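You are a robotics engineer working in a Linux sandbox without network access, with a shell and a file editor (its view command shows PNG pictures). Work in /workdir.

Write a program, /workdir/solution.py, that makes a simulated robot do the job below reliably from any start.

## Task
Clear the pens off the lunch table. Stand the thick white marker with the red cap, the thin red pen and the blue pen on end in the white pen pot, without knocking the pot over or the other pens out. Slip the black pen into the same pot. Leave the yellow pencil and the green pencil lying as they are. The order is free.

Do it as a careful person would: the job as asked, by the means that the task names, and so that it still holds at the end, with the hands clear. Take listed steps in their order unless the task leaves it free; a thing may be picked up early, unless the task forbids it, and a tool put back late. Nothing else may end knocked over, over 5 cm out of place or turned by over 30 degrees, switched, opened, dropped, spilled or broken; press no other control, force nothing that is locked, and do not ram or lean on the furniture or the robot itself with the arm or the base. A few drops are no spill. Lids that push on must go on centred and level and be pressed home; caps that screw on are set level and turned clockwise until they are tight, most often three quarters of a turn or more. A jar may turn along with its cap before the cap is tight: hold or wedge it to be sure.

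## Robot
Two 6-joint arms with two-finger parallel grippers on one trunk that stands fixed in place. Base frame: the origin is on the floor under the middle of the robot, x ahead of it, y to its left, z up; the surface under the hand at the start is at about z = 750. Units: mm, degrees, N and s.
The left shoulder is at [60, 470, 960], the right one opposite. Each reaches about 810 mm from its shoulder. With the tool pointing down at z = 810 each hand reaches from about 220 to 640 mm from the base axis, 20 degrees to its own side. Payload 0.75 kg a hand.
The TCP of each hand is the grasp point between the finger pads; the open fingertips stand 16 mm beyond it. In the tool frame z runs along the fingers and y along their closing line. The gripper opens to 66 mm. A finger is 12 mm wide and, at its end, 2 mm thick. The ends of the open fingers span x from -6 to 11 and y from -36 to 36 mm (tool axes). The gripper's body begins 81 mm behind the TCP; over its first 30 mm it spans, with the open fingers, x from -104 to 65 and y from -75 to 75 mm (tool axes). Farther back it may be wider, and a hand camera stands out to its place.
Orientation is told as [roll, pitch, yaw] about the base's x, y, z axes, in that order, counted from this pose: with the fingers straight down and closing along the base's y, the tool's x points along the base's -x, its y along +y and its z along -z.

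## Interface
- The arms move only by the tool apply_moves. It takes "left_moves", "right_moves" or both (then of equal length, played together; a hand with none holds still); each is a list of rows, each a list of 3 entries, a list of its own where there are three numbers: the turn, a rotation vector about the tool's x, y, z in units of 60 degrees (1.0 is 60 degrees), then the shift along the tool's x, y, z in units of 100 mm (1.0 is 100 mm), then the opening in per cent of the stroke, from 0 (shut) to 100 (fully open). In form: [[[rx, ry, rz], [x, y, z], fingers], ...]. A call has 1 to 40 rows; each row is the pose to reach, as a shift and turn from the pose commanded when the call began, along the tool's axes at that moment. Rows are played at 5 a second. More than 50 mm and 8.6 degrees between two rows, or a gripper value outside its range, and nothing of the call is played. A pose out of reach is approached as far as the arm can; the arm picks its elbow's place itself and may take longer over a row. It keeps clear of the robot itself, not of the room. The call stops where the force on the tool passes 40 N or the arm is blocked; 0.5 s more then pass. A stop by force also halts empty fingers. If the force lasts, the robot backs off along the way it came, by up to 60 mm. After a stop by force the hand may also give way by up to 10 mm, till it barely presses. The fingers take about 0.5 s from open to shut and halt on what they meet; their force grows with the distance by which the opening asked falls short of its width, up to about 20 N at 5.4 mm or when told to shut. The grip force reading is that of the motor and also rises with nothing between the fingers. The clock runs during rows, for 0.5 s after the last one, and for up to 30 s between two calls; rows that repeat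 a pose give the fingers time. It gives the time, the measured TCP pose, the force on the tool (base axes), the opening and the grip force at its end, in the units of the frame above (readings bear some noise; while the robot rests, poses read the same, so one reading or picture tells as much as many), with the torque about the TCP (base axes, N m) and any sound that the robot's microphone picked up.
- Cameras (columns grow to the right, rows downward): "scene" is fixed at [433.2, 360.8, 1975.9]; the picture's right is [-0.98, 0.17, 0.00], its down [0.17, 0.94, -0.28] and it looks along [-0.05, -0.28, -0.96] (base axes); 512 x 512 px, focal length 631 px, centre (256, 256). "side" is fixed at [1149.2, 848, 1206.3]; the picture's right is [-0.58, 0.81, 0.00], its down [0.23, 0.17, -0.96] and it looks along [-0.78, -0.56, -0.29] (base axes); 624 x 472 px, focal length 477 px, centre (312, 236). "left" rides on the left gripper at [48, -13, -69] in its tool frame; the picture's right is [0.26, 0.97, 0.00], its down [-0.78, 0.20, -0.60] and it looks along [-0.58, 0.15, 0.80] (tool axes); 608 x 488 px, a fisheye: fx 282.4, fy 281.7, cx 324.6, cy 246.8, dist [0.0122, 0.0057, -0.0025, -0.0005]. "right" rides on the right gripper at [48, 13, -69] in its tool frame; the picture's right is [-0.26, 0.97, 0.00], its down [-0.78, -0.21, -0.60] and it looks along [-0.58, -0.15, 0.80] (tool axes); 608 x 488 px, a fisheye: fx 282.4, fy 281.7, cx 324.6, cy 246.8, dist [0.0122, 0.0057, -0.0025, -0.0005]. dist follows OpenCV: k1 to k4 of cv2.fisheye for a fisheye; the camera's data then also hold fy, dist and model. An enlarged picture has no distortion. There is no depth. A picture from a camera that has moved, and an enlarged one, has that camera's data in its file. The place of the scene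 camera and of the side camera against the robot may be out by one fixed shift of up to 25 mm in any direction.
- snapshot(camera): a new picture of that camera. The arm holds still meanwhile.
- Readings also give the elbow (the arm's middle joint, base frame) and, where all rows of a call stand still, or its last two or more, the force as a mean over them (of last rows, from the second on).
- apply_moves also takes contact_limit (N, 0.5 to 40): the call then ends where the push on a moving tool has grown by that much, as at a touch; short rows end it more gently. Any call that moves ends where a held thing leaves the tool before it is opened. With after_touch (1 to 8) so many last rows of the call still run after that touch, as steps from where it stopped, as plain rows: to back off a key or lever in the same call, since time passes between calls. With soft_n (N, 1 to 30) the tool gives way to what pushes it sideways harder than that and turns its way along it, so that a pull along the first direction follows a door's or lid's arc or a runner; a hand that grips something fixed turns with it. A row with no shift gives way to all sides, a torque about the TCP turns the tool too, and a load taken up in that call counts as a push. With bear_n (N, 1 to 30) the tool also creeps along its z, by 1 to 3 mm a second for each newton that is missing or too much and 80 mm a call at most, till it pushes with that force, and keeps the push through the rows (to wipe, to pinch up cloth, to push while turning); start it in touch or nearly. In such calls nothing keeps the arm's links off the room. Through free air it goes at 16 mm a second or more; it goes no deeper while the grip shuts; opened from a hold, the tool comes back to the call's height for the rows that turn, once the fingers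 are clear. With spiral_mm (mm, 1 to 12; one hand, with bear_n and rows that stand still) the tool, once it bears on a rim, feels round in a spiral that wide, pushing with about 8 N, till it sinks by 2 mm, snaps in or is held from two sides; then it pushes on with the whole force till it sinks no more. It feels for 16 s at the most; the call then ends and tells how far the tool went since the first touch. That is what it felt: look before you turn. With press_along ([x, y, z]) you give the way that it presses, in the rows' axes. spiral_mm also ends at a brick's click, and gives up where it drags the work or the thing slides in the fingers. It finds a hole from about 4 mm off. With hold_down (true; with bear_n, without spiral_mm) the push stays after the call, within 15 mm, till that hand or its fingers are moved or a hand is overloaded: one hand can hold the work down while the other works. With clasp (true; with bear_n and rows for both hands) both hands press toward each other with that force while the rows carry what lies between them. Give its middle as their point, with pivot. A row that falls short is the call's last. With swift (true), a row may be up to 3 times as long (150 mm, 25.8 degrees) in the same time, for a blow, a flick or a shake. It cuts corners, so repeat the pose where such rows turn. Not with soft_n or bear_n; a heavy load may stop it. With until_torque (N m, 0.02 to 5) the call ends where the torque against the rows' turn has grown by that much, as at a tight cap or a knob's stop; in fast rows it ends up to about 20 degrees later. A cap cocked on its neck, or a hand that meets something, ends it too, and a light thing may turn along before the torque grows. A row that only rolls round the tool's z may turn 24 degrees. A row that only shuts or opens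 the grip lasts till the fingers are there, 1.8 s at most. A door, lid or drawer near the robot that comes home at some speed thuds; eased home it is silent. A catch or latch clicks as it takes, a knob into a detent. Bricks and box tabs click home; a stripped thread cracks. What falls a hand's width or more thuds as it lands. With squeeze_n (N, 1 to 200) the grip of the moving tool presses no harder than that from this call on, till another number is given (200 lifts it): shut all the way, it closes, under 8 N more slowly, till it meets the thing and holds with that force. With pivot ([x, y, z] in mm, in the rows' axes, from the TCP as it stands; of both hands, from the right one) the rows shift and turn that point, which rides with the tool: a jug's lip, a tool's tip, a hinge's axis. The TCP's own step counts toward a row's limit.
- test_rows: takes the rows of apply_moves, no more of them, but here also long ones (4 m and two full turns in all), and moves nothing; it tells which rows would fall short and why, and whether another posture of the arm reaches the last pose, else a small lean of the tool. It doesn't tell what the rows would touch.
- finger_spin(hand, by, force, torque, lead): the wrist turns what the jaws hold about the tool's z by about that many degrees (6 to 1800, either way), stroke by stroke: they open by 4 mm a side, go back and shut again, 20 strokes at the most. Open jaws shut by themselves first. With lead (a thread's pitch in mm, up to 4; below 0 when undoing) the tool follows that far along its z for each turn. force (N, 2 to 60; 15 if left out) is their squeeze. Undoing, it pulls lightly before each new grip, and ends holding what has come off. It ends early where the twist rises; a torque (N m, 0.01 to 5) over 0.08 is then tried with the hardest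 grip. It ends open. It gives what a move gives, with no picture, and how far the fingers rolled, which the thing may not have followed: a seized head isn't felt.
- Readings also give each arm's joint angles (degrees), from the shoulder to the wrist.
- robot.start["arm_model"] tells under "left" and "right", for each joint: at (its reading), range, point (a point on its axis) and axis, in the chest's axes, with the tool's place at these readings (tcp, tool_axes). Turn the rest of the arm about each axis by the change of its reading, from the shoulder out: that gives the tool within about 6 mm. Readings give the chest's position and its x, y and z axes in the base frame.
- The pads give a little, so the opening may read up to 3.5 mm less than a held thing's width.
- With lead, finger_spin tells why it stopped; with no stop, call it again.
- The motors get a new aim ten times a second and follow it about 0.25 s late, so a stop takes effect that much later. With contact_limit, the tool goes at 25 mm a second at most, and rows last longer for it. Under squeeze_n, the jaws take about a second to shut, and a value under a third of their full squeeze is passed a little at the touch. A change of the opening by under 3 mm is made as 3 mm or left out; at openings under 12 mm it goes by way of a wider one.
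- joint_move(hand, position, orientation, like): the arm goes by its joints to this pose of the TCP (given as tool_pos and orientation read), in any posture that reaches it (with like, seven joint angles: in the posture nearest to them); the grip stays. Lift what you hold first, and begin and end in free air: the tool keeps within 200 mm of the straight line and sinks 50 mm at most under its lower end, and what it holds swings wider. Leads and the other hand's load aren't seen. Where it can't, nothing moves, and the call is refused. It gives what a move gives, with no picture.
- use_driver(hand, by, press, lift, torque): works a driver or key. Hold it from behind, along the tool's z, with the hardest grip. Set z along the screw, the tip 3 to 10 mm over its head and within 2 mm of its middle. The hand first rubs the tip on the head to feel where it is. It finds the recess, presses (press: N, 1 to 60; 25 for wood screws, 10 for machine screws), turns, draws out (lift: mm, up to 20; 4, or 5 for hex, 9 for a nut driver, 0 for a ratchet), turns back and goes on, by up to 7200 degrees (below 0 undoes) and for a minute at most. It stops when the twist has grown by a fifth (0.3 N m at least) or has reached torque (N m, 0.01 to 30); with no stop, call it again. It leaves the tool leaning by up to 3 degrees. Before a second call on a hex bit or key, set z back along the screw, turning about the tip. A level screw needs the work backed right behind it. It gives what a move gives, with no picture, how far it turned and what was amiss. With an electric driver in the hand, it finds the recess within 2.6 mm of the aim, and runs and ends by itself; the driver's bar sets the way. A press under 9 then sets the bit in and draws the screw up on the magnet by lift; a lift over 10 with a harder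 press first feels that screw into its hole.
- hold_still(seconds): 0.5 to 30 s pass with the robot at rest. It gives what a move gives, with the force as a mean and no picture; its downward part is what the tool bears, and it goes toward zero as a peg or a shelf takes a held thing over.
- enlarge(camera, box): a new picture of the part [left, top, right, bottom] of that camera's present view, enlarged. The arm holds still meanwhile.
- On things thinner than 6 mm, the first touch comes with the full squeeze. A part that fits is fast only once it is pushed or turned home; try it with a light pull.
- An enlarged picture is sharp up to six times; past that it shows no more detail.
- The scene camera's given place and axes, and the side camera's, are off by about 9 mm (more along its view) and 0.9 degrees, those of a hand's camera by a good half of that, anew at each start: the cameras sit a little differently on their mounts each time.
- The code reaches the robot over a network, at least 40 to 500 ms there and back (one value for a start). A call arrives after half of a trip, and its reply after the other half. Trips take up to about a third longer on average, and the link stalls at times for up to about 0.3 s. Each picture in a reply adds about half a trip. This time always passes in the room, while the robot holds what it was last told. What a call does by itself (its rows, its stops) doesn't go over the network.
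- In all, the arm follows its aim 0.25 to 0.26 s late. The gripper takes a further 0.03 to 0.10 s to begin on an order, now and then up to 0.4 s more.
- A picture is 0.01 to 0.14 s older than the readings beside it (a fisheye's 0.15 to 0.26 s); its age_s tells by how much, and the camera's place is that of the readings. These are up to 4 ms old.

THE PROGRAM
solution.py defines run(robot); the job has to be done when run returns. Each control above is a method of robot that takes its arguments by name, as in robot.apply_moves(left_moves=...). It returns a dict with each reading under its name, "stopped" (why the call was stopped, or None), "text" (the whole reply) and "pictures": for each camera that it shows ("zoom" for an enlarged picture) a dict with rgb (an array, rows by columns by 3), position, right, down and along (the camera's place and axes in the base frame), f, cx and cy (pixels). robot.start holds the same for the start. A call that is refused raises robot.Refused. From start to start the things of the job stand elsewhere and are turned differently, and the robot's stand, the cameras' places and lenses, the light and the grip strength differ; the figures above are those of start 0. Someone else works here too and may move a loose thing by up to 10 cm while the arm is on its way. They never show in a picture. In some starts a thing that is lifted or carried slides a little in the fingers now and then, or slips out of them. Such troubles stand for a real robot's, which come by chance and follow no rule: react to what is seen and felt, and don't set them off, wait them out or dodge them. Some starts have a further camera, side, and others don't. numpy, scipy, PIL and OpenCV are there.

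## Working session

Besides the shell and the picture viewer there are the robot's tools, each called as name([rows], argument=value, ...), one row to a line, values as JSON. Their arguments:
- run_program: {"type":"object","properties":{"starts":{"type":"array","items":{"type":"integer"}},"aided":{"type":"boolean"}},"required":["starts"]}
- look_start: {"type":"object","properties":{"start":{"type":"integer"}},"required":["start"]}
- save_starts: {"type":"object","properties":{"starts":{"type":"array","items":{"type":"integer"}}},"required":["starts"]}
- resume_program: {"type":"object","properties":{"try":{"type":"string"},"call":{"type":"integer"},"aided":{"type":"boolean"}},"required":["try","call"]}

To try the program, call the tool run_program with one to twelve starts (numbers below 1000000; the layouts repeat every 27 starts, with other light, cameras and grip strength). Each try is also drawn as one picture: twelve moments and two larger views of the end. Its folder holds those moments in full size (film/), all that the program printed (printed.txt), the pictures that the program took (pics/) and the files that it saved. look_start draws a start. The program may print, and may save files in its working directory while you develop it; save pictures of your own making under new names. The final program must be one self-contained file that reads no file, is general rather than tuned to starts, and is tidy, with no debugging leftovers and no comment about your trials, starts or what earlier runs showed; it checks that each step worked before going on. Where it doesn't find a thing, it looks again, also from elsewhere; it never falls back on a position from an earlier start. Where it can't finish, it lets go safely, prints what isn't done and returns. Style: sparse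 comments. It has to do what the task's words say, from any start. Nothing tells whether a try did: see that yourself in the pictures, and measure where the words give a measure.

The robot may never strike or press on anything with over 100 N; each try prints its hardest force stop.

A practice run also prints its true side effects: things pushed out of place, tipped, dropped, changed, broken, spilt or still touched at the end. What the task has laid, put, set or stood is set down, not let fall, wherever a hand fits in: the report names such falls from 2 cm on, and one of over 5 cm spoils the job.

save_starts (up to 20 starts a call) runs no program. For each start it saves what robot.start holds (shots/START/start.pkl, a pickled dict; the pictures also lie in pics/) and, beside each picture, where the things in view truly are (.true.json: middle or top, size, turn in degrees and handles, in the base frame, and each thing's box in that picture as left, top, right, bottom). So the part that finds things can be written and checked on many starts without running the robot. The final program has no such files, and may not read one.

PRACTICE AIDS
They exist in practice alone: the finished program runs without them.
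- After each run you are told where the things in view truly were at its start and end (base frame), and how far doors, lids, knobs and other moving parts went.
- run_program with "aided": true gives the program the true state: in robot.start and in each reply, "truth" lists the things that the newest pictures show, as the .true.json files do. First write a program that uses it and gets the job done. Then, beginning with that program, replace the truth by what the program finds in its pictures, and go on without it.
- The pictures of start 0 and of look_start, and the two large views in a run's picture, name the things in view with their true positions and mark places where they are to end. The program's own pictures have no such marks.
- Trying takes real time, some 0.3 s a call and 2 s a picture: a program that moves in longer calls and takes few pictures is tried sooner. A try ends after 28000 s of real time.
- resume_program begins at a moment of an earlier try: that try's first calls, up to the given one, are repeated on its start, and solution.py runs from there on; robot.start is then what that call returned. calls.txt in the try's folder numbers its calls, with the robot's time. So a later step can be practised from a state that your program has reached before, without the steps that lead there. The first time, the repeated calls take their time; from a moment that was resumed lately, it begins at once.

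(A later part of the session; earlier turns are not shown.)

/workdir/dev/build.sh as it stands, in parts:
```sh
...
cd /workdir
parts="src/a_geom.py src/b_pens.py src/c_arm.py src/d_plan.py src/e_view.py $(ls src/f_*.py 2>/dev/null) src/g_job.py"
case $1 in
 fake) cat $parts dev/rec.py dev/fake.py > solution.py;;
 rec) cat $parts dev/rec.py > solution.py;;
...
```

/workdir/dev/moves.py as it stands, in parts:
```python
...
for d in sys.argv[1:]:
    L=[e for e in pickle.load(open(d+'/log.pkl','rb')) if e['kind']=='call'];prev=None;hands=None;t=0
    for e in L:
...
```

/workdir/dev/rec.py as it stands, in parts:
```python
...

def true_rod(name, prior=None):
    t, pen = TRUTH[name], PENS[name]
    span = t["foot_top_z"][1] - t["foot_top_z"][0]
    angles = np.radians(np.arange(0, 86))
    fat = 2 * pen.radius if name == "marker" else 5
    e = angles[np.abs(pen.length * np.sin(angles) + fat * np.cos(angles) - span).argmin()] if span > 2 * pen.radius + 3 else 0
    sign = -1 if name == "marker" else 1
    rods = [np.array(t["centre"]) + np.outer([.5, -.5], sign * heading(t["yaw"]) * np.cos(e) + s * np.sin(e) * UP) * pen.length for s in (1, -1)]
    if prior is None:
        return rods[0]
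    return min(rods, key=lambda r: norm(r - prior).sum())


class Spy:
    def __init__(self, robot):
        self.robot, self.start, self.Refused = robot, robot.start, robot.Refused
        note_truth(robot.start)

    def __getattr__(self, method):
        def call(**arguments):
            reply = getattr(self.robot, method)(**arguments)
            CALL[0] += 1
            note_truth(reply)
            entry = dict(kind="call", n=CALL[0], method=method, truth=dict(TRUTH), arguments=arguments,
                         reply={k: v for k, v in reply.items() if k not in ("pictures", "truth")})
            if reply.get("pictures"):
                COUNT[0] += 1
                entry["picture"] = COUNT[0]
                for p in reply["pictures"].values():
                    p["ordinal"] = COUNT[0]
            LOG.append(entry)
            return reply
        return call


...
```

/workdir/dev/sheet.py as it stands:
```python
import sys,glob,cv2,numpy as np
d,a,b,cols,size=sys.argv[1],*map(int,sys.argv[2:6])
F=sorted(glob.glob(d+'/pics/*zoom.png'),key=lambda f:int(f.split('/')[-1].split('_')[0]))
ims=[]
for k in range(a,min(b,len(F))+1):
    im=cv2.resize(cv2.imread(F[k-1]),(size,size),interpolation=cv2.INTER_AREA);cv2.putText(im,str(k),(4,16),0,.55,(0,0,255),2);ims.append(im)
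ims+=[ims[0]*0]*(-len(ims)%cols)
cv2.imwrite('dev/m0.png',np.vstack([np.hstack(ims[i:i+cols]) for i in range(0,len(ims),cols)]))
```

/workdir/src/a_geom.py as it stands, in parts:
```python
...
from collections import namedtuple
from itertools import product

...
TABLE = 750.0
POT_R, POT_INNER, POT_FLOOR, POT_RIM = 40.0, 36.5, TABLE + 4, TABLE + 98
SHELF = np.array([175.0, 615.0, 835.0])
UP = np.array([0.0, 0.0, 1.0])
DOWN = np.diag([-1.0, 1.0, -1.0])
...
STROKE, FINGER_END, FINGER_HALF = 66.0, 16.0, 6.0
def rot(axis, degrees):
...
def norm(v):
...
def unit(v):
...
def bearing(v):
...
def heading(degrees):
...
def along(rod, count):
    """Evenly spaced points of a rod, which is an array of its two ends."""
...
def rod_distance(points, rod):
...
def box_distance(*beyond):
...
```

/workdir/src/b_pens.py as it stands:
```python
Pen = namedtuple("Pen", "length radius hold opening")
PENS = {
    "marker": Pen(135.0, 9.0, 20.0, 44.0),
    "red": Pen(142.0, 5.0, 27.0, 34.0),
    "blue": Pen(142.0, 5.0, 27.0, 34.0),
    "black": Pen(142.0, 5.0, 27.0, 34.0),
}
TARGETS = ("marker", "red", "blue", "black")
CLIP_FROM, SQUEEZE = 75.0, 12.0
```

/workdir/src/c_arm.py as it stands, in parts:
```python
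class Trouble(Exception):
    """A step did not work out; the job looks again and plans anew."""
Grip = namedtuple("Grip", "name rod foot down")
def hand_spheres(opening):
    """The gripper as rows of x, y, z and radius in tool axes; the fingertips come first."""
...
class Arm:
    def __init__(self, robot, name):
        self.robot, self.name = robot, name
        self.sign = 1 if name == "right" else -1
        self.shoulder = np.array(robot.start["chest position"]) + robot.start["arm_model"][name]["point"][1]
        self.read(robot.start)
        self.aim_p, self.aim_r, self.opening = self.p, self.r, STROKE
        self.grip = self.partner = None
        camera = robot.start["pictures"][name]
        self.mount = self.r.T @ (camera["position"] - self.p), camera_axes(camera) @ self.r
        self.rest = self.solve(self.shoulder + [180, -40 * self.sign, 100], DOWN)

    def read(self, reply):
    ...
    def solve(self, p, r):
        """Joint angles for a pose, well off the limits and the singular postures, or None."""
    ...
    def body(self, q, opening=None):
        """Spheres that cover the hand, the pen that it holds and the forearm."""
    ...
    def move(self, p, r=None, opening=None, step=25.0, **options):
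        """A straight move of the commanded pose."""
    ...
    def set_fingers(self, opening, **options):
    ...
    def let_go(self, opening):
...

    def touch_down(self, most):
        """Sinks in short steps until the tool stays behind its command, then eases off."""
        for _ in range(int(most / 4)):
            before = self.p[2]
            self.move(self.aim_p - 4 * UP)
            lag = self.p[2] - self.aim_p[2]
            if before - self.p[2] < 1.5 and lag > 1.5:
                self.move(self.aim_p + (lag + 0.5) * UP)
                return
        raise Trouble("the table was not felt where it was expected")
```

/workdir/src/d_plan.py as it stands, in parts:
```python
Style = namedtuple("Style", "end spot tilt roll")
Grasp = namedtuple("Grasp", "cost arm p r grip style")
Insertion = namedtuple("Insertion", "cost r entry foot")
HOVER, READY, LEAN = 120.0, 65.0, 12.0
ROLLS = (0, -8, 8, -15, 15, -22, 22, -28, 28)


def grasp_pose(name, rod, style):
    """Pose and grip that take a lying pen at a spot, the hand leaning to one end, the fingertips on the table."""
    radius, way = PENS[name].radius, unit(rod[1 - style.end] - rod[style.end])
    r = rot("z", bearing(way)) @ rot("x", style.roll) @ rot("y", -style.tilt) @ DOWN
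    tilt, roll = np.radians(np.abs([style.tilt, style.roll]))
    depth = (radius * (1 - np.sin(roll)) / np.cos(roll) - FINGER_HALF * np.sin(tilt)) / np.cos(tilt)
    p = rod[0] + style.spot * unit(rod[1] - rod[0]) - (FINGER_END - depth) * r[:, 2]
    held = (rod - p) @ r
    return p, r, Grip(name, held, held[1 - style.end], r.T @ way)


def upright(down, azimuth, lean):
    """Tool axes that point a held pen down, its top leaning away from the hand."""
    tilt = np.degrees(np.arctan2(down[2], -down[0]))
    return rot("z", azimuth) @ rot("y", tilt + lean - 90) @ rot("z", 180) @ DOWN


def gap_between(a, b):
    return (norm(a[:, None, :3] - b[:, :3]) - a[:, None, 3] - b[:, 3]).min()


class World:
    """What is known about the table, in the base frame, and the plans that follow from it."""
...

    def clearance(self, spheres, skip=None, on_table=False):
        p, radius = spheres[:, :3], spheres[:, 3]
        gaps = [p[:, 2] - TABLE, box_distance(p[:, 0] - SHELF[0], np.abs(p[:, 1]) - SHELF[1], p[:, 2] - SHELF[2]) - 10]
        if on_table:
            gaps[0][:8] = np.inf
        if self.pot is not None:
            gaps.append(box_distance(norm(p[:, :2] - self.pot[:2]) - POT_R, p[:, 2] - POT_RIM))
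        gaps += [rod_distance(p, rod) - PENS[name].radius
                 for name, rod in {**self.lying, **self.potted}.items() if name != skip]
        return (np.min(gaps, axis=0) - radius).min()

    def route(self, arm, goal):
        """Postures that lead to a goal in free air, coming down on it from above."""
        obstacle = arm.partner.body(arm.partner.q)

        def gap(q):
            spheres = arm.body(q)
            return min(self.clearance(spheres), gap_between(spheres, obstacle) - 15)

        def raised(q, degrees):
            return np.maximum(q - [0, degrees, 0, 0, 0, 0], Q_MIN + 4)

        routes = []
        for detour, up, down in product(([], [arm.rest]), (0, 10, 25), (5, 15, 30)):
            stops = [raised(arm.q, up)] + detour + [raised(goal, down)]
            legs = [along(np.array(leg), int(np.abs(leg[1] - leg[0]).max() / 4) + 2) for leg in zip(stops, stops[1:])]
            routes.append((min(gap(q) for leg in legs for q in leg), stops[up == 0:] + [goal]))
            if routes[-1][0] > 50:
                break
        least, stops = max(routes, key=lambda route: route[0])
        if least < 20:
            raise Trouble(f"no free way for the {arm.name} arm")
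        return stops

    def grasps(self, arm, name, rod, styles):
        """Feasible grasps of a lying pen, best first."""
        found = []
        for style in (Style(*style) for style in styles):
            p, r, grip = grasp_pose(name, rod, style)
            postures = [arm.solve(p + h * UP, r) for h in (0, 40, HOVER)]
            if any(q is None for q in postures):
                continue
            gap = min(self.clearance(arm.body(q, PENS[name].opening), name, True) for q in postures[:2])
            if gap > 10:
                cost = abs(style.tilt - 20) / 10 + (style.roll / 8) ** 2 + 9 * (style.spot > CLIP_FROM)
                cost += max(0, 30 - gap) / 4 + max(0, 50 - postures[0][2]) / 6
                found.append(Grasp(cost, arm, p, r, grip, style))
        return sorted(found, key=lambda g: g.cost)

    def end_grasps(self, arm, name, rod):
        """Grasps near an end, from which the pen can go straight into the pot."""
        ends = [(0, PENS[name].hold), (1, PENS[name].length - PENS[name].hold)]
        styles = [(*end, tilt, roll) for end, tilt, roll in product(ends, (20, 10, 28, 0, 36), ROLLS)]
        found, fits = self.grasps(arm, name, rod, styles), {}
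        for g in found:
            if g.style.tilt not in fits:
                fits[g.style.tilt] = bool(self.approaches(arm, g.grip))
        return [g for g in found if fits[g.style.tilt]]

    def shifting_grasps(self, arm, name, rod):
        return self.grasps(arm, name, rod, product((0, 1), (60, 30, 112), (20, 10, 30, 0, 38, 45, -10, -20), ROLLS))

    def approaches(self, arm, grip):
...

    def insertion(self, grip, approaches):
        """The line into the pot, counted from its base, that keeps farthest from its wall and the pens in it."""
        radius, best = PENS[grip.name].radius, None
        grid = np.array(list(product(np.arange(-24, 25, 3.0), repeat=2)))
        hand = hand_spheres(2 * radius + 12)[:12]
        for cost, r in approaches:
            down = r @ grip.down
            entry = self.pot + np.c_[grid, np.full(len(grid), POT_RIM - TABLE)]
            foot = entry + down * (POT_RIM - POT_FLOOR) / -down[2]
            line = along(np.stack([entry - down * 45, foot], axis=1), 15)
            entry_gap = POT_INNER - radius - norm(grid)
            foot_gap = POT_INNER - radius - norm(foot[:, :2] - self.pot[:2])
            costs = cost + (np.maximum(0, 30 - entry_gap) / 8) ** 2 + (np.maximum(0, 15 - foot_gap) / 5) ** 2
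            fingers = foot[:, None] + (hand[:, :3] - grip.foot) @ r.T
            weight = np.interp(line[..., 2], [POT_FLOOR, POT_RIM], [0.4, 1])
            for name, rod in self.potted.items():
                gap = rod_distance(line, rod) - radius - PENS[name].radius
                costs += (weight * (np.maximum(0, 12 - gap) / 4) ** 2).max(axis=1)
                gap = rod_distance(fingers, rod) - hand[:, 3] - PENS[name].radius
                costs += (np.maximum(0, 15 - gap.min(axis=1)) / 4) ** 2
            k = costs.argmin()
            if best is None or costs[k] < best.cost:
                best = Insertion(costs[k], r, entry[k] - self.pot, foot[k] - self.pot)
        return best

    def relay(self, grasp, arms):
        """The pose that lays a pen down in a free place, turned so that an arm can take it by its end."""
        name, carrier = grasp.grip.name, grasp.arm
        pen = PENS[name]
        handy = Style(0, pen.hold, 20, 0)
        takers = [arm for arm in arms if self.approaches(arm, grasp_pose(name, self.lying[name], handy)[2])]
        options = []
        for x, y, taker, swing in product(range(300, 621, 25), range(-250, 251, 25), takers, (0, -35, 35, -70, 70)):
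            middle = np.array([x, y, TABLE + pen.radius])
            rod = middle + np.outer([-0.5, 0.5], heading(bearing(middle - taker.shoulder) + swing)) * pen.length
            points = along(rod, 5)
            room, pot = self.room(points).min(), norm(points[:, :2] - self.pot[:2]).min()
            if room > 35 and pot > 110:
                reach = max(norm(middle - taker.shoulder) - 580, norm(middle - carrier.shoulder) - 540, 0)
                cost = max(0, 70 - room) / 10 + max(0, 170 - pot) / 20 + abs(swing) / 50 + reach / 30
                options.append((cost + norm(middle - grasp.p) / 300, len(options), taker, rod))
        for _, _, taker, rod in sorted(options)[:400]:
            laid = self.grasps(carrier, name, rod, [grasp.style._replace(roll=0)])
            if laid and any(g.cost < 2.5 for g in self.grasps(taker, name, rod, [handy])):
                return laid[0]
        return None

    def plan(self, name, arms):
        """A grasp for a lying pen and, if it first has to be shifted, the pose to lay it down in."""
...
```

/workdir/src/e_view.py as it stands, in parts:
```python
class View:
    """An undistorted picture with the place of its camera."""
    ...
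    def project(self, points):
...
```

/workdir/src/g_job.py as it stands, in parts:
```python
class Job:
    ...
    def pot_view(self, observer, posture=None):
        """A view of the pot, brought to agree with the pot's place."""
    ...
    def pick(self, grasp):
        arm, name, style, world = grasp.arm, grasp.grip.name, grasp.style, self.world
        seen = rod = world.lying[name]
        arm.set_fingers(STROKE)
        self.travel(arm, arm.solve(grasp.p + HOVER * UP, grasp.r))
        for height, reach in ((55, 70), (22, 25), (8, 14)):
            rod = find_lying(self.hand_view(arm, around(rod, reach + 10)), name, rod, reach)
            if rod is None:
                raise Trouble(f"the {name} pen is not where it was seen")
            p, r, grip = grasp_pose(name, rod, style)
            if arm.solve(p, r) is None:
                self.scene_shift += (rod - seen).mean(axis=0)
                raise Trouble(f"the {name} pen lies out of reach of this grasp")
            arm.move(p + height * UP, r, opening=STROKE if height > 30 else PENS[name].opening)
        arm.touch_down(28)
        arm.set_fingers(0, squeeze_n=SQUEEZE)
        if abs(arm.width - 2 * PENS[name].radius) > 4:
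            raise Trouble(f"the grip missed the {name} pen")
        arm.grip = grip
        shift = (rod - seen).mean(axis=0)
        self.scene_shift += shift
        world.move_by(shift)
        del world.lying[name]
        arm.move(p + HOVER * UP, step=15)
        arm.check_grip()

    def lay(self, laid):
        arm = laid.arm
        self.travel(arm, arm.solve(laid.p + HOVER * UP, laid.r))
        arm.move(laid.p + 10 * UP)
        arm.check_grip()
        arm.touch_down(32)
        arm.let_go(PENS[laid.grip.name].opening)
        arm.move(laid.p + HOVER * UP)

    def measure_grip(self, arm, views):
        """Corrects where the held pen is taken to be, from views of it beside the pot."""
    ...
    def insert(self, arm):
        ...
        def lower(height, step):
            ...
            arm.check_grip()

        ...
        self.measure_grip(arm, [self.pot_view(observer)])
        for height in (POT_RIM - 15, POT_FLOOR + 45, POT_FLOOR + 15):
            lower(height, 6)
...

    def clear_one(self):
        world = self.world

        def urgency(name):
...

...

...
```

```bash
cd /workdir; python dev/calls.py runs/009_start6 42 58 black | grep -v 'find_\|pic' | cut -c1-150;  python dev/calls.py runs/009_start20 13 26 marker | grep -v 'find_\|pic' | cut -c1-150; python dev/calls.py runs/009_start12 336 358 black pot | grep -v 'pic\|align' | cut -c1-190
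```

```text
    read_table 
    align_with_pot True
44 41.6 apply r [239.1, -510.1, 1058.5] F [-1, 0, 0] w 66.0 gf 0.1  black[447, -117, 755][750, 760]y-95
45 43.5 joint r [442.6, -167.4, 923.0] F [-14, -9, 0] w 66.0 gf 0.1  black[447, -117, 755][750, 760]y-95
46 44.5 joint r [439.4, -168.3, 882.9] F [-9, -6, 2] w 66.0 gf 0.1  black[447, -117, 755][750, 760]y-95
49 47.2 apply r [443.6, -165.9, 819.8] F [5, 2, 5] w 66.0 gf 0.0  black[447, -117, 755][750, 760]y-95
52 49.6 apply r [441.6, -166.0, 787.9] F [4, 2, 5] w 34.0 gf 0.1  black[521, -92, 755][749, 761]y-83
55 52.0 apply l [239.0, 509.6, 1058.9] F [-2, 0, 2] w 66.0 gf 0.0  black[536, -86, 755][750, 760]y-81
56 53.9 apply r [441.1, -166.5, 786.7] F [3, 2, 1] w 66.0 gf 0.0  black[536, -86, 755][750, 760]y-81
57 55.6 apply r [435.8, -170.1, 870.2] F [-2, -1, -9] w 66.0 gf 0.1  black[536, -86, 755][750, 760]y-81
58 57.6 joint r [234.0, -507.8, 1074.3] F [10, -2, 7] w 66.0 gf 0.1  black[536, -86, 755][750, 760]y-81
13 10.1 apply l [239.7, 510.2, 1060.2] F [0, -1, 4] w 65.9 gf 0.1  marker[418, 270, 759][750, 768]y176
14 11.7 joint l [347.5, 462.2, 1065.4] F [-12, 0, -7] w 65.9 gf 0.0  marker[418, 270, 759][750, 768]y176
15 13.2 joint l [438.2, 375.9, 1017.9] F [-18, 4, -7] w 65.9 gf 0.0  marker[418, 270, 759][750, 768]y176
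16 14.7 joint l [474.6, 268.3, 921.5] F [-25, 9, -3] w 65.9 gf 0.1  marker[418, 270, 759][750, 768]y176
17 15.7 joint l [470.2, 269.3, 883.5] F [-15, 8, 2] w 65.9 gf 0.1  marker[418, 270, 759][750, 768]y176
20 18.5 apply l [471.2, 268.4, 822.1] F [6, -2, 4] w 65.9 gf 0.2  marker[451, 227, 759][749, 769]y176
23 20.8 apply l [470.8, 268.3, 820.3] F [1, 0, 4] w 65.9 gf 0.0  marker[454, 223, 759][748, 771]y176
24 22.5 apply l [468.1, 270.1, 907.1] F [-2, 1, -7] w 65.9 gf 0.1  marker[454, 223, 759][748, 771]y176
25 23.4 apply r [239.1, -510.1, 1059.0] F [-3, 0, 2] w 65.9 gf 0.1  marker[454, 223, 759][748, 771]y176
26 25.0 joint l [439.4, 371.7, 1008.8] F [21, -4, 4] w 65.9 gf 0.1  marker[454, 223, 759][748, 771]y176
    find_potted [[552.0, -25.0, 886.0], [582.0, -41.0, 756.0]]
    find_potted [[604.0, 21.0, 873.0], [584.0, -47.0, 751.0]]
    find_potted [[587.0, 26.0, 880.0], [583.0, -34.0, 752.0]]
    find_held [[585.0, -5.0, 1032.0], [587.0, -17.0, 890.0]]
338 420.9 apply r [594.1, -27.6, 1017.8] F [-23, -13, -1] w 8.2 gf 18.9  black[596, -17, 958][887, 1029]y95 pot[586, -19, 799][750, 848]y34
339 422.7 apply r [594.9, -28.4, 988.3] F [4, 2, 6] w 8.2 gf 18.9  black[596, -16, 929][858, 1000]y99 pot[586, -19, 799][750, 848]y34
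    find_held [[595.0, -11.0, 999.0], [597.0, -23.0, 857.0]]
342 426.5 apply r [596.9, -30.6, 958.3] F [4, 2, 6] w 8.2 gf 18.7  black[597, -18, 900][829, 971]y100 pot[586, -19, 799][750, 848]y34
343 428.5 apply r [596.1, -33.6, 924.8] F [4, 2, 5] w 8.2 gf 19.2  black[596, -20, 867][796, 938]y100 pot[586, -19, 799][750, 848]y34
344 430.5 apply r [598.7, -35.9, 902.7] F [2, 1, 7] w 8.2 gf 18.9  black[598, -21, 845][774, 917]y102 pot[586, -19, 799][750, 848]y34
    find_held [[597.0, -15.0, 916.0], [599.0, -27.0, 774.0]]
347 434.0 apply r [603.0, -36.8, 902.0] F [1, 0, 15] w 8.2 gf 19.1  black[603, -20, 845][774, 917]y109 pot[586, -19, 799][750, 848]y34
348 435.2 apply r [603.4, -36.7, 903.4] F [1, 1, 15] w 32.0 gf 0.1  black[609, -11, 819][752, 885]y93 pot[586, -19, 799][750, 848]y34
349 437.4 apply r [585.6, -65.0, 930.3] F [19, 12, -7] w 32.0 gf 0.0  black[601, -16, 816][752, 881]y91 pot[582, -22, 799][750, 848]y35
350 438.9 apply r [578.2, -79.4, 980.9] F [17, 10, -5] w 32.0 gf 0.0  black[601, -16, 816][752, 881]y91 pot[582, -22, 799][750, 848]y35
351 440.6 joint l [430.9, 353.7, 1104.3] F [13, -6, 6] w 40.2 gf 0.1  black[601, -16, 816][752, 881]y91 pot[582, -22, 799][750, 848]y35
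352 442.3 joint l [234.1, 508.2, 1073.3] F [10, 2, 4] w 40.2 gf 0.1  black[601, -16, 816][752, 881]y91 pot[582, -22, 799][750, 848]y35
353 443.4 joint l [239.3, 509.6, 1060.8] F [0, -1, 6] w 40.2 gf 0.0  black[601, -16, 816][752, 881]y91 pot[582, -22, 799][750, 848]y35
354 445.1 joint r [466.4, -309.6, 1062.6] F [16, 4, 3] w 32.0 gf 0.0  black[601, -16, 816][752, 881]y91 pot[582, -22, 799][750, 848]y35
355 446.9 joint r [235.3, -506.9, 1073.2] F [10, -1, 7] w 32.0 gf 0.1  black[601, -16, 816][752, 881]y91 pot[582, -22, 799][750, 848]y35
356 448.0 joint r [240.0, -510.0, 1061.0] F [0, 1, 2] w 32.0 gf 0.1  black[601, -16, 816][752, 881]y91 pot[582, -22, 799][750, 848]y35
```

```bash
cd /workdir; python dev/sheet.py runs/009_start12 93 96 4 460; cp dev/m0.png dev/m1.png; python dev/sheet.py runs/009_start12 102 105 4 460; python -c "
import cv2,numpy as np
cv2.imwrite('dev/m0.png',np.vstack([cv2.imread('dev/m1.png'),cv2.imread('dev/m0.png')]))"
```

```text
(no output)
```

View /workdir/dev/m0.png

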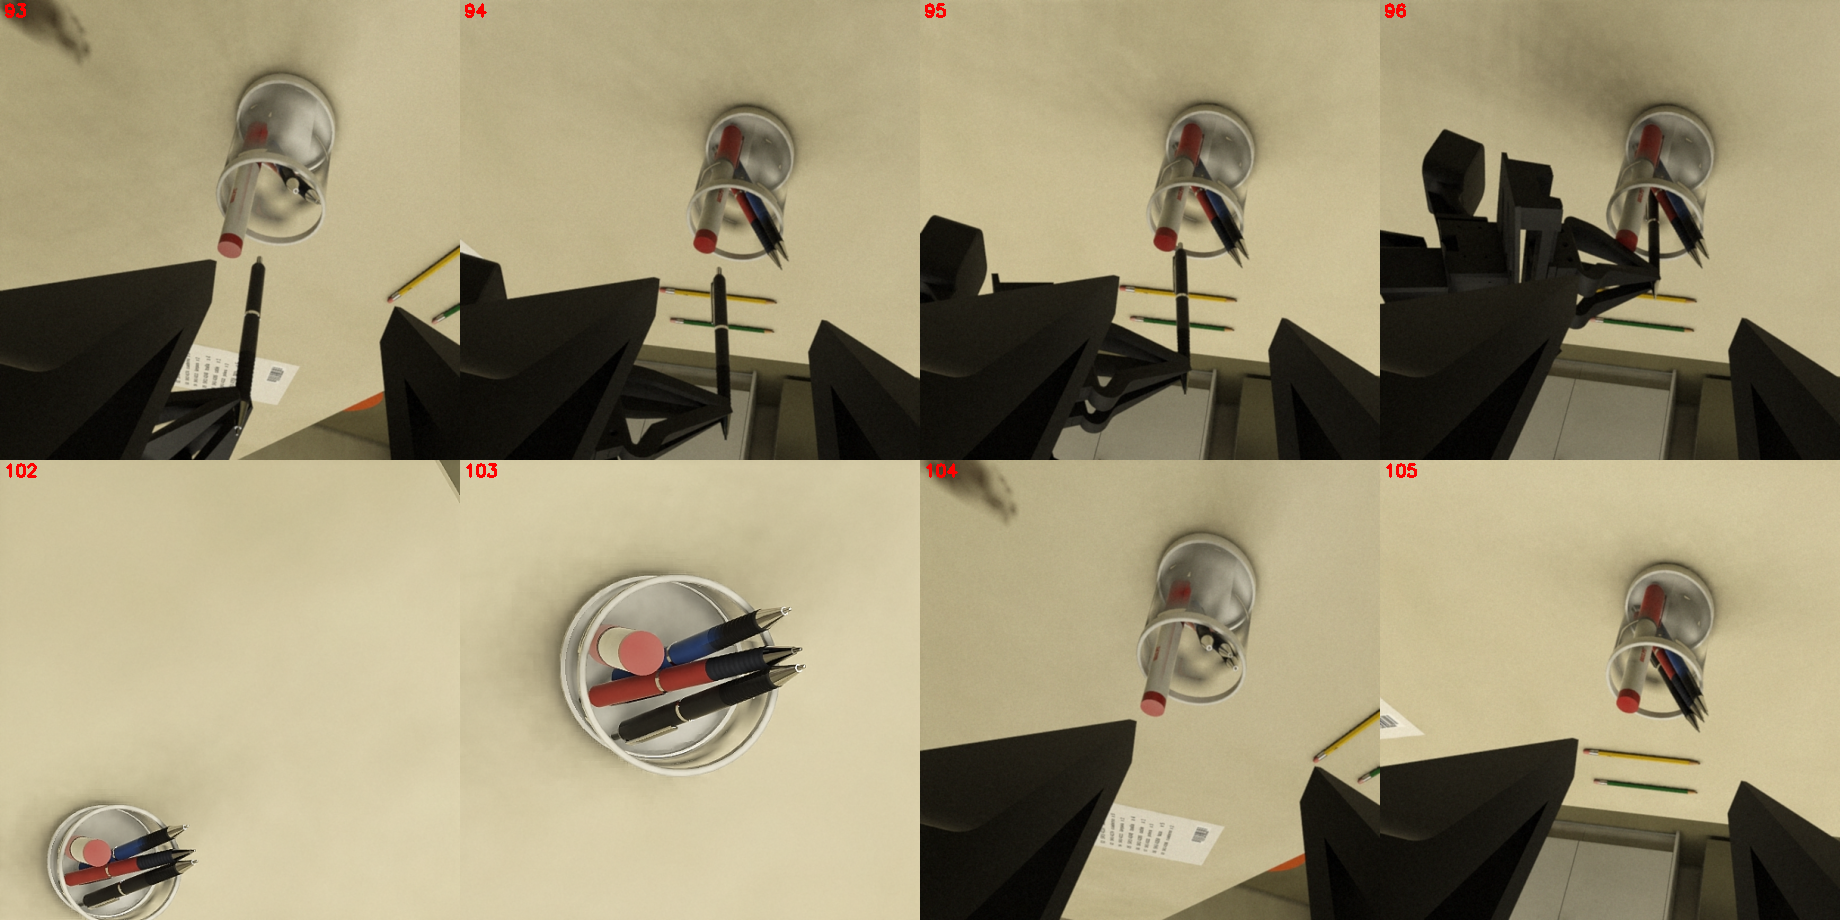

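```bash
cd /workdir; cat > dev/sub.py <<'E'
def sub(f,*pairs):
    s=open(f).read()
    for a,b in pairs:
        assert s.count(a)==1,(f,a,s.count(a))
        s=s.replace(a,b)
    open(f,'w').write(s)
def between(f,a,b,new):
    s=open(f).read();i=s.index(a);j=s.index(b,i+1) if b else len(s)
    open(f,'w').write(s[:i]+new+s[j:])
E
python - <<'E'
import sys;sys.path.insert(0,'dev');from sub import *
P='src/d_plan.py'
sub(P,('"end spot tilt roll"','"end spot tilt roll skew"'),
('"cost r entry foot"','"cost r foot drop"'),
('ROLLS = (0, -8, 8, -15, 15, -22, 22, -28, 28)','ROLLS, SKEWS = (0, -8, 8, -15, 15, -22, 22), (0, -14, 14, -28, 28)'),
('Style(0, pen.hold, 20, 0)','Style(0, pen.hold, 20, 0, 0)'),
('grasp.style._replace(roll=0)','grasp.style._replace(roll=0, skew=0)'),
('[(*end, tilt, roll) for end, tilt, roll in product(ends, (20, 10, 28, 0, 36), ROLLS)]','[(*end, *rest) for end in ends for rest in product((20, 10, 28, 0, 36), ROLLS, SKEWS)]'),
('''        return self.grasps(arm, name, rod, product((0, 1), (60, 30, 112), (20, 10, 30, 0, 38, 45, -10, -20), ROLLS))
''','''        styles = product((0, 1), (60, 30, 112), (20, 10, 30, 0, 38, 45, -10, -20), ROLLS, SKEWS)
        return self.grasps(arm, name, rod, styles)
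'''))
between(P,'def grasp_pose','def upright','''def grasp_pose(name, rod, style):
    """Pose and grip that take a lying pen at a spot, with the fingertips on the table.

    The hand leans by tilt toward one end and by roll to a side; with a skew, the pen turns as the fingers shut.
    """
    pen, axis = PENS[name], unit(rod[1] - rod[0])
    spot = rod[0] + style.spot * axis
    axis = rot("z", style.skew) @ axis
    way = -axis if style.end else axis
    r = rot("z", bearing(way)) @ rot("x", style.roll) @ rot("y", -style.tilt) @ DOWN
    tilt, roll = np.radians(np.abs([style.tilt, style.roll]))
    depth = (pen.radius * (1 - np.sin(roll)) / np.cos(roll) - FINGER_HALF * np.sin(tilt)) / np.cos(tilt)
    p = spot - (FINGER_END - depth) * r[:, 2]
    held = (spot + np.outer([-style.spot, pen.length - style.spot], axis) - p) @ r
    return p, r, Grip(name, held, held[1 - style.end], r.T @ way)


def opening_for(name, style):
    return 2 * PENS[name].radius + 25 + abs(style.skew) / 2


''')
between(P,'    def clearance','    def route','''    def distance_to_things(self, p, skip=None):
        gaps = [box_distance(p[:, 0] - SHELF[0], np.abs(p[:, 1]) - SHELF[1], p[:, 2] - SHELF[2]) - 10]
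        if self.pot is not None:
            gaps.append(box_distance(norm(p[:, :2] - self.pot[:2]) - POT_R, p[:, 2] - POT_RIM))
        gaps += [rod_distance(p, rod) - PENS[name].radius
                 for name, rod in {**self.lying, **self.potted}.items() if name != skip]
        return np.min(gaps, axis=0)

    def clearance(self, spheres, skip=None):
        """The least gap to anything; with a pen to skip, the fingertips may reach the table."""
        height = spheres[:, 2] - TABLE
        if skip:
            height[:8] = np.inf
        return (np.minimum(height, self.distance_to_things(spheres[:, :3], skip)) - spheres[:, 3]).min()

''')
between(P,'    def grasps','    def end_grasps','''    def grasps(self, arm, name, rod, styles):
        """Feasible grasps of a lying pen, best first; the search ends once no later style can be better."""
        def awkwardness(style):
            cost = abs(style.tilt - 20) / 10 + (style.roll / 7) ** 2 + abs(style.skew) / 9
            return cost + 9 * (style.spot > CLIP_FROM)

        found = []
        for style in sorted((Style(*style) for style in styles), key=awkwardness):
            if len(found) > 20 and awkwardness(style) > found[10].cost:
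                break
            p, r, grip = grasp_pose(name, rod, style)
            postures = list(takewhile(lambda q: q is not None, (arm.solve(p + h * UP, r) for h in (0, 40, HOVER))))
            if len(postures) < 3:
                continue
            gap = min(self.clearance(arm.body(q, opening_for(name, style)), name) for q in postures[:2])
            if style.skew:
                turned = along(p + grip.rod @ r.T, 8)
                gap = min(gap, self.distance_to_things(turned, name).min() - 15, self.room(turned).min() + 10)
            if gap > 10:
                cost = awkwardness(style) + max(0, 30 - gap) / 4 + max(0, 50 - postures[0][2]) / 6
                found = sorted(found + [Grasp(cost, arm, p, r, grip, style)], key=lambda g: g.cost)
        return found

''')
sub(P,(', self.room(turned).min() + 10)',')'))
between(P,'    def insertion','    def relay','''    def insertion(self, grip, approaches):
        """The line into the pot that keeps farthest from its wall and from the pens in it.

        Its foot counts from the pot's base; drop is how far short of the floor the fingers would meet another pen.
        """
        radius, best = PENS[grip.name].radius, None
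        grid = np.array(list(product(np.arange(-24, 25, 3.0), repeat=2)))
        hand = hand_spheres(2 * radius + RELEASE)[:22]
        drops = np.arange(0, 36, 5.0)
        for cost, r in approaches:
            down = r @ grip.down
            entry = self.pot + np.c_[grid, np.full(len(grid), POT_RIM - TABLE)]
            foot = entry + down * (POT_RIM - POT_FLOOR) / -down[2]
            line = along(np.stack([entry - down * 45, foot], axis=1), 15)
            entry_gap = POT_INNER - radius - norm(grid)
            foot_gap = POT_INNER - radius - norm(foot[:, :2] - self.pot[:2])
            costs = cost + (np.maximum(0, 30 - entry_gap) / 8) ** 2 + (np.maximum(0, 15 - foot_gap) / 5) ** 2
            fingers = foot[:, None, None] + (hand[:, :3] - grip.foot) @ r.T - drops[:, None, None] * down
            weight = np.interp(line[..., 2], [POT_FLOOR, POT_RIM], [0.4, 1])
            finger_gap = np.full(fingers.shape[:2], np.inf)
            for name, rod in self.potted.items():
                gap = rod_distance(line, rod) - radius - PENS[name].radius
                costs += (weight * (np.maximum(0, 12 - gap) / 4) ** 2).max(axis=1)
                gap = rod_distance(fingers, rod) - hand[:, 3] - PENS[name].radius
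                finger_gap = np.minimum(finger_gap, gap.min(axis=-1))
            costs = costs[:, None] + (np.maximum(0, 8 - finger_gap) / 2) ** 2 + drops / 3
            k, j = np.unravel_index(costs.argmin(), costs.shape)
            if best is None or costs[k, j] < best.cost:
                best = Insertion(costs[k, j], r, foot[k] - self.pot, drops[j])
        return best

''')
sub('src/a_geom.py',('import product','import product, takewhile'))
open('src/b_pens.py','w').write('''Pen = namedtuple("Pen", "length radius hold")
PENS = {
    "marker": Pen(135.0, 9.0, 18.0),
    "red": Pen(142.0, 5.0, 25.0),
    "blue": Pen(142.0, 5.0, 25.0),
    "black": Pen(142.0, 5.0, 25.0),
}
TARGETS = ("marker", "red", "blue", "black")
CLIP_FROM, RELEASE = 75.0, 12.0


''')
between('src/c_arm.py','    def touch_down',None,'''    def lag(self):
        return self.p[2] - self.aim_p[2]

    def touch_down(self, most):
        """Sinks in short steps until the tool stays behind its command, then takes the push off the table."""
        for _ in range(int(most / 4)):
            before = self.p[2]
            self.move(self.aim_p - 4 * UP)
            if before - self.p[2] < 1.5 < self.lag() + 1:
                return self.move(self.aim_p + (self.lag() + 6) * UP)
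        raise Trouble("the table was not felt where it was expected")


''')
J='src/g_job.py'
sub(J,('else PENS[name].opening)','else opening_for(name, style))'),
('''        arm.set_fingers(0, squeeze_n=SQUEEZE)
''','''        arm.set_fingers(2 * PENS[name].radius + 8, squeeze_n=10)
        if style.roll:
            arm.touch_down(28)
        arm.set_fingers(0, squeeze_n=10 if style.spot > CLIP_FROM else 20)
'''),
('arm.let_go(PENS[laid.grip.name].opening)','arm.let_go(opening_for(laid.grip.name, laid.style))'))
between(J,'        for height in (POT_RIM - 15','    def clear_one','''        for height in np.linspace(POT_RIM, POT_FLOOR + plan.drop + 10, 7):
            lower(height, 7)
            if arm.lag() > 5:
                break
        self.measure_grip(arm, [self.pot_view(observer)])
        foot = arm.p + arm.r @ arm.grip.foot
        if arm.lag() < 5:
            arm.move(arm.aim_p + down * np.clip(foot[2] - POT_FLOOR - plan.drop - 1, 0, 20), step=4)
        else:
            arm.move(arm.aim_p + arm.lag() * UP)
        print(f"  cost {plan.cost:.1f} drop {plan.drop} lag {arm.lag():.1f} foot {(arm.p + arm.r @ arm.grip.foot - world.pot).round()}")
        arm.let_go(2 * PENS[name].radius + RELEASE)
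        arm.move(arm.aim_p + 80 * UP, step=15)
        arm.move(arm.aim_p + 30 * UP - 40 * plan.r[:, 2])

''')
E
python dev/plantest.py
```

```text
 0 | l (0, 18, 20, 0, 0) 0.0 | RELAY l (1, 60, 20, 0, 0) 0.0 | RELAY r (1, 60, 30, 0, 0) 1.7 | r (0, 25, 20, 0, 0) 0.0 1.0
 1 | RELAY l (1, 60, 20, 0, 0) 0.0 | l (0, 25, 20, 0, 0) 0.0 | r (0, 25, 20, 0, 0) 0.0 | RELAY r (1, 60, 20, 15, 0) 4.6 1.5
 2 | l (0, 18, 0, 0, 0) 2.0 | l (0, 25, 0, 0, 0) 2.0 | RELAY r (1, 60, 38, 8, 28) 8.5 | RELAY r (0, 60, 20, 0, 0) 0.0 0.8
 3 | l (0, 18, 10, 0, 0) 1.0 | l (0, 25, 20, 0, 0) 0.0 | r (0, 25, 20, 0, 0) 0.0 | r (0, 25, 20, 0, 0) 0.0 0.2
 4 | l (0, 18, 0, 0, 0) 2.3 | l (0, 25, 36, 8, 0) 7.0 | RELAY r (1, 60, 30, 8, 0) 2.3 | l (0, 25, 10, 0, 0) 1.0 1.2
 5 | l (0, 18, 20, 0, 0) 0.8 | l (0, 25, 20, 0, 0) 0.0 | r (0, 25, 10, 0, 0) 1.0 | r (0, 25, 10, 0, 0) 1.0 0.2
 6 | RELAY l (1, 60, 20, 0, 0) 0.0 | RELAY l (0, 30, 45, 0, 0) 6.9 | r (0, 25, 20, 0, 0) 0.0 | r (0, 25, 20, -8, 0) 1.3 1.1
 7 | RELAY l (1, 60, 30, 8, 0) 3.6 | l (0, 25, 0, 8, 14) 5.7 | r (0, 25, 20, 0, 0) 0.0 | r (0, 25, 10, 0, 0) 1.0 0.8
 8 | l (0, 18, 20, 0, 0) 0.2 | RELAY l (1, 60, 30, 0, 0) 1.3 | r (0, 25, 20, 0, 0) 0.0 | r (0, 25, 20, 0, 0) 1.2 0.6
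 9 | l (0, 18, 0, -8, 0) 3.3 | l (0, 25, 10, -8, 0) 3.1 | RELAY r (1, 60, 30, 0, 0) 1.0 | r (0, 25, 20, 0, 0) 0.0 0.7
10 | l (0, 18, 20, 0, 0) 0.0 | l (0, 25, 0, 0, 0) 2.7 | RELAY r (1, 60, 38, -8, 0) 4.8 | RELAY r (1, 60, 20, 0, 0) 0.0 0.7
11 | l (0, 18, 20, 0, 0) 0.0 | RELAY l (1, 60, 30, 0, 0) 1.5 | l (0, 25, 20, 0, 0) 0.0 | RELAY r (0, 60, 20, 0, 0) 0.0 0.8
12 | l (0, 18, 10, 0, 0) 1.0 | r (0, 25, 20, 0, 0) 0.0 | RELAY r (1, 60, 30, -8, -28) 5.8 | r (0, 25, 20, 0, 0) 0.0 0.5
13 | l (0, 18, 20, 0, 0) 0.1 | l (0, 25, 0, 0, 0) 2.5 | r (0, 25, 28, -8, -28) 5.8 | r (0, 25, 20, 0, 0) 0.0 0.4
14 | l (0, 18, 10, 0, 0) 1.0 | l (0, 25, 20, 0, 0) 1.2 | r (0, 25, 20, 0, 0) 0.0 | r (0, 25, 20, 0, 0) 0.0 0.2
15 | l (0, 18, 10, 0, 0) 1.0 | l (0, 25, 20, 0, 0) 0.0 | r (0, 25, 10, -8, 0) 2.4 | r (0, 25, 10, 0, 0) 1.0 0.2
16 | l (0, 18, 10, 0, 0) 1.0 | l (0, 25, 10, -8, 0) 3.2 | l (0, 25, 20, 0, 0) 0.0 | l (0, 25, 36, 0, 0) 4.6 0.3
17 | l (0, 18, 20, 0, 0) 0.2 | RELAY l (1, 60, 38, 0, 0) 4.3 | r (0, 25, 10, -8, 0) 2.3 | r (0, 25, 20, 0, 0) 0.0 0.6
18 | l (0, 18, 20, 0, 0) 0.0 | RELAY l (1, 60, 20, 0, 0) 0.0 | RELAY r (1, 60, 20, 0, 0) 0.0 | r (0, 25, 0, 0, 0) 2.0 1.1
19 | l (0, 18, 20, 0, 0) 0.0 | l (0, 25, 20, 0, -14) 1.6 | r (0, 25, 10, -15, 0) 6.2 | r (0, 25, 0, 0, 0) 2.0 0.4
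20 | l (0, 18, 10, 0, 0) 1.0 | RELAY l (1, 60, 20, 0, 0) 0.3 | RELAY l (0, 60, 30, 0, 0) 2.4 | RELAY r (1, 60, 20, 0, 0) 0.0 1.1
21 | l (0, 18, 20, 0, 0) 0.0 | RELAY l (1, 60, 38, 0, 0) 5.0 | r (0, 25, 20, 0, 0) 0.0 | r (0, 25, 20, 0, 0) 0.0 0.6
22 | l (0, 18, 20, 0, 0) 0.0 | RELAY l (0, 60, 10, -8, 0) 4.7 | RELAY r (1, 30, 20, 0, 0) 0.0 | RELAY r (1, 60, 30, 0, 0) 1.0 1.5
23 | l (0, 18, 20, 0, 0) 0.0 | l (0, 25, 28, 0, 28) 4.0 | RELAY r (1, 60, 20, 0, 0) 0.0 | r (0, 25, 20, 0, 0) 0.0 0.6
24 | l (0, 18, 10, -8, 0) 2.3 | l (0, 25, 20, 0, 0) 0.0 | l (0, 25, 20, 0, 0) 0.0 | RELAY r (1, 60, 20, 0, 0) 0.0 0.4
25 | l (0, 18, 10, 0, 0) 1.0 | RELAY l (1, 30, 20, 0, 0) 0.0 | RELAY r (1, 60, 20, 0, 0) 0.0 | r (0, 25, 20, 0, 0) 2.8 1.1
26 | RELAY l (1, 60, 30, -8, -28) 5.4 | l (0, 25, 20, -8, 0) 1.3 | RELAY r (1, 60, 30, 8, 14) 5.0 | r (0, 25, 20, 0, 0) 0.0 1.0
```

```bash
cd /workdir; sed -i 's/if before - self.p\[2\] < 1.5 < self.lag() + 1:/if before - self.p[2] < 1.5 < self.lag():/' src/c_arm.py
cat > dev/data.py <<'E'
import sys,glob,json,pickle,os,types,time,numpy as np,cv2
np.set_printoptions(precision=1,suppress=True,linewidth=200)
G={}
def load():
    parts=['src/a_geom.py','src/b_pens.py','src/c_arm.py','src/d_plan.py','src/e_view.py']+sorted(glob.glob('src/f_*.py'))
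    for p in parts: exec(compile(open(p).read(),p,'exec'),G)
    s=open('dev/rec.py').read();G['TRUTH']={};exec(s[s.index('def true_rod'):s.index('class Spy')],G)
    return types.SimpleNamespace(**G)
S=load()
class Run:
    def __init__(s,d):
        s.d=d;s.name=d.split('/')[-1];s.log=pickle.load(open(d+'/log.pkl','rb'))
        s.files=sorted(glob.glob(d+'/pics/*zoom.png'),key=lambda f:int(f.split('/')[-1].split('_')[0]))
        s.cam={e['picture']:e['arguments']['camera'] for e in s.log if 'picture' in e}
    def view(s,k,aligned=False):
        o=k['view'] if isinstance(k,dict) else k;f=s.files[o-1];p=json.load(open(f[:-4]+'.json'));p['rgb']=cv2.imread(f)[...,::-1].copy()
        v=S.View(p);v.ordinal=o;v.camera=s.cam[o]
        if isinstance(k,dict) and (aligned or v.camera=='scene'): v.position=k['position'].copy();v.axes=k['axes'].copy()
        return v
    def of(s,kind): return [e for e in s.log if e['kind']==kind]
def true_rod(e,name,prior=None):
    G['TRUTH']=e['truth'];return G['true_rod'](name,prior)
def true_pot(e): return np.array([*e['truth']['pot']['centre'][:2],750.])
def runs(*pats): return [Run(d) for p in pats for d in sorted(glob.glob('runs/'+p)) if os.path.exists(d+'/log.pkl')]
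def sheet(ims,cols,size,out='dev/m0.png',labels=None):
    o=[]
    for i,im in enumerate(ims):
        if im.dtype!=np.uint8: im=np.clip(im*255,0,255).astype(np.uint8)
        if im.ndim==2: im=np.dstack([im]*3)
        k=size/max(im.shape[:2]);im=cv2.resize(im[...,::-1],None,fx=k,fy=k,interpolation=cv2.INTER_AREA);c=np.zeros((size,size,3),np.uint8);c[:im.shape[0],:im.shape[1]]=im[:size,:size]
        if labels: cv2.putText(c,str(labels[i]),(3,14),0,.45,(255,0,255),1)
        o.append(c)
    o+=[o[0]*0]*(-len(o)%cols);cv2.imwrite(out,np.vstack([np.hstack(o[i:i+cols]) for i in range(0,len(o),cols)]))
def draw_rod(im,v,rod,col=(0,255,0)):
    a,b=(v.project(rod)*16).astype(int).tolist();cv2.line(im,a,b,col,1,cv2.LINE_AA,4);cv2.circle(im,a,64,col,1,cv2.LINE_AA,4)
def draw_pot(im,v,pot,col=(255,0,0)):
    for z in(0,98): cv2.polylines(im,[(v.project(pot+40*S.heading(np.arange(0,360,10))+[0,0,z])*16).astype(np.int32)],True,col,1,cv2.LINE_AA,4)
E
python - <<'E'
import sys;sys.path.insert(0,'dev');from data import *
ims=[];lab=[]
for r in runs('009*'):
    for k in range(1,8): ims.append(r.view(k).rgb);lab.append(f'{r.name} {k}')
sheet(ims,7,270,labels=lab)
E
```

```text
(no output)
```

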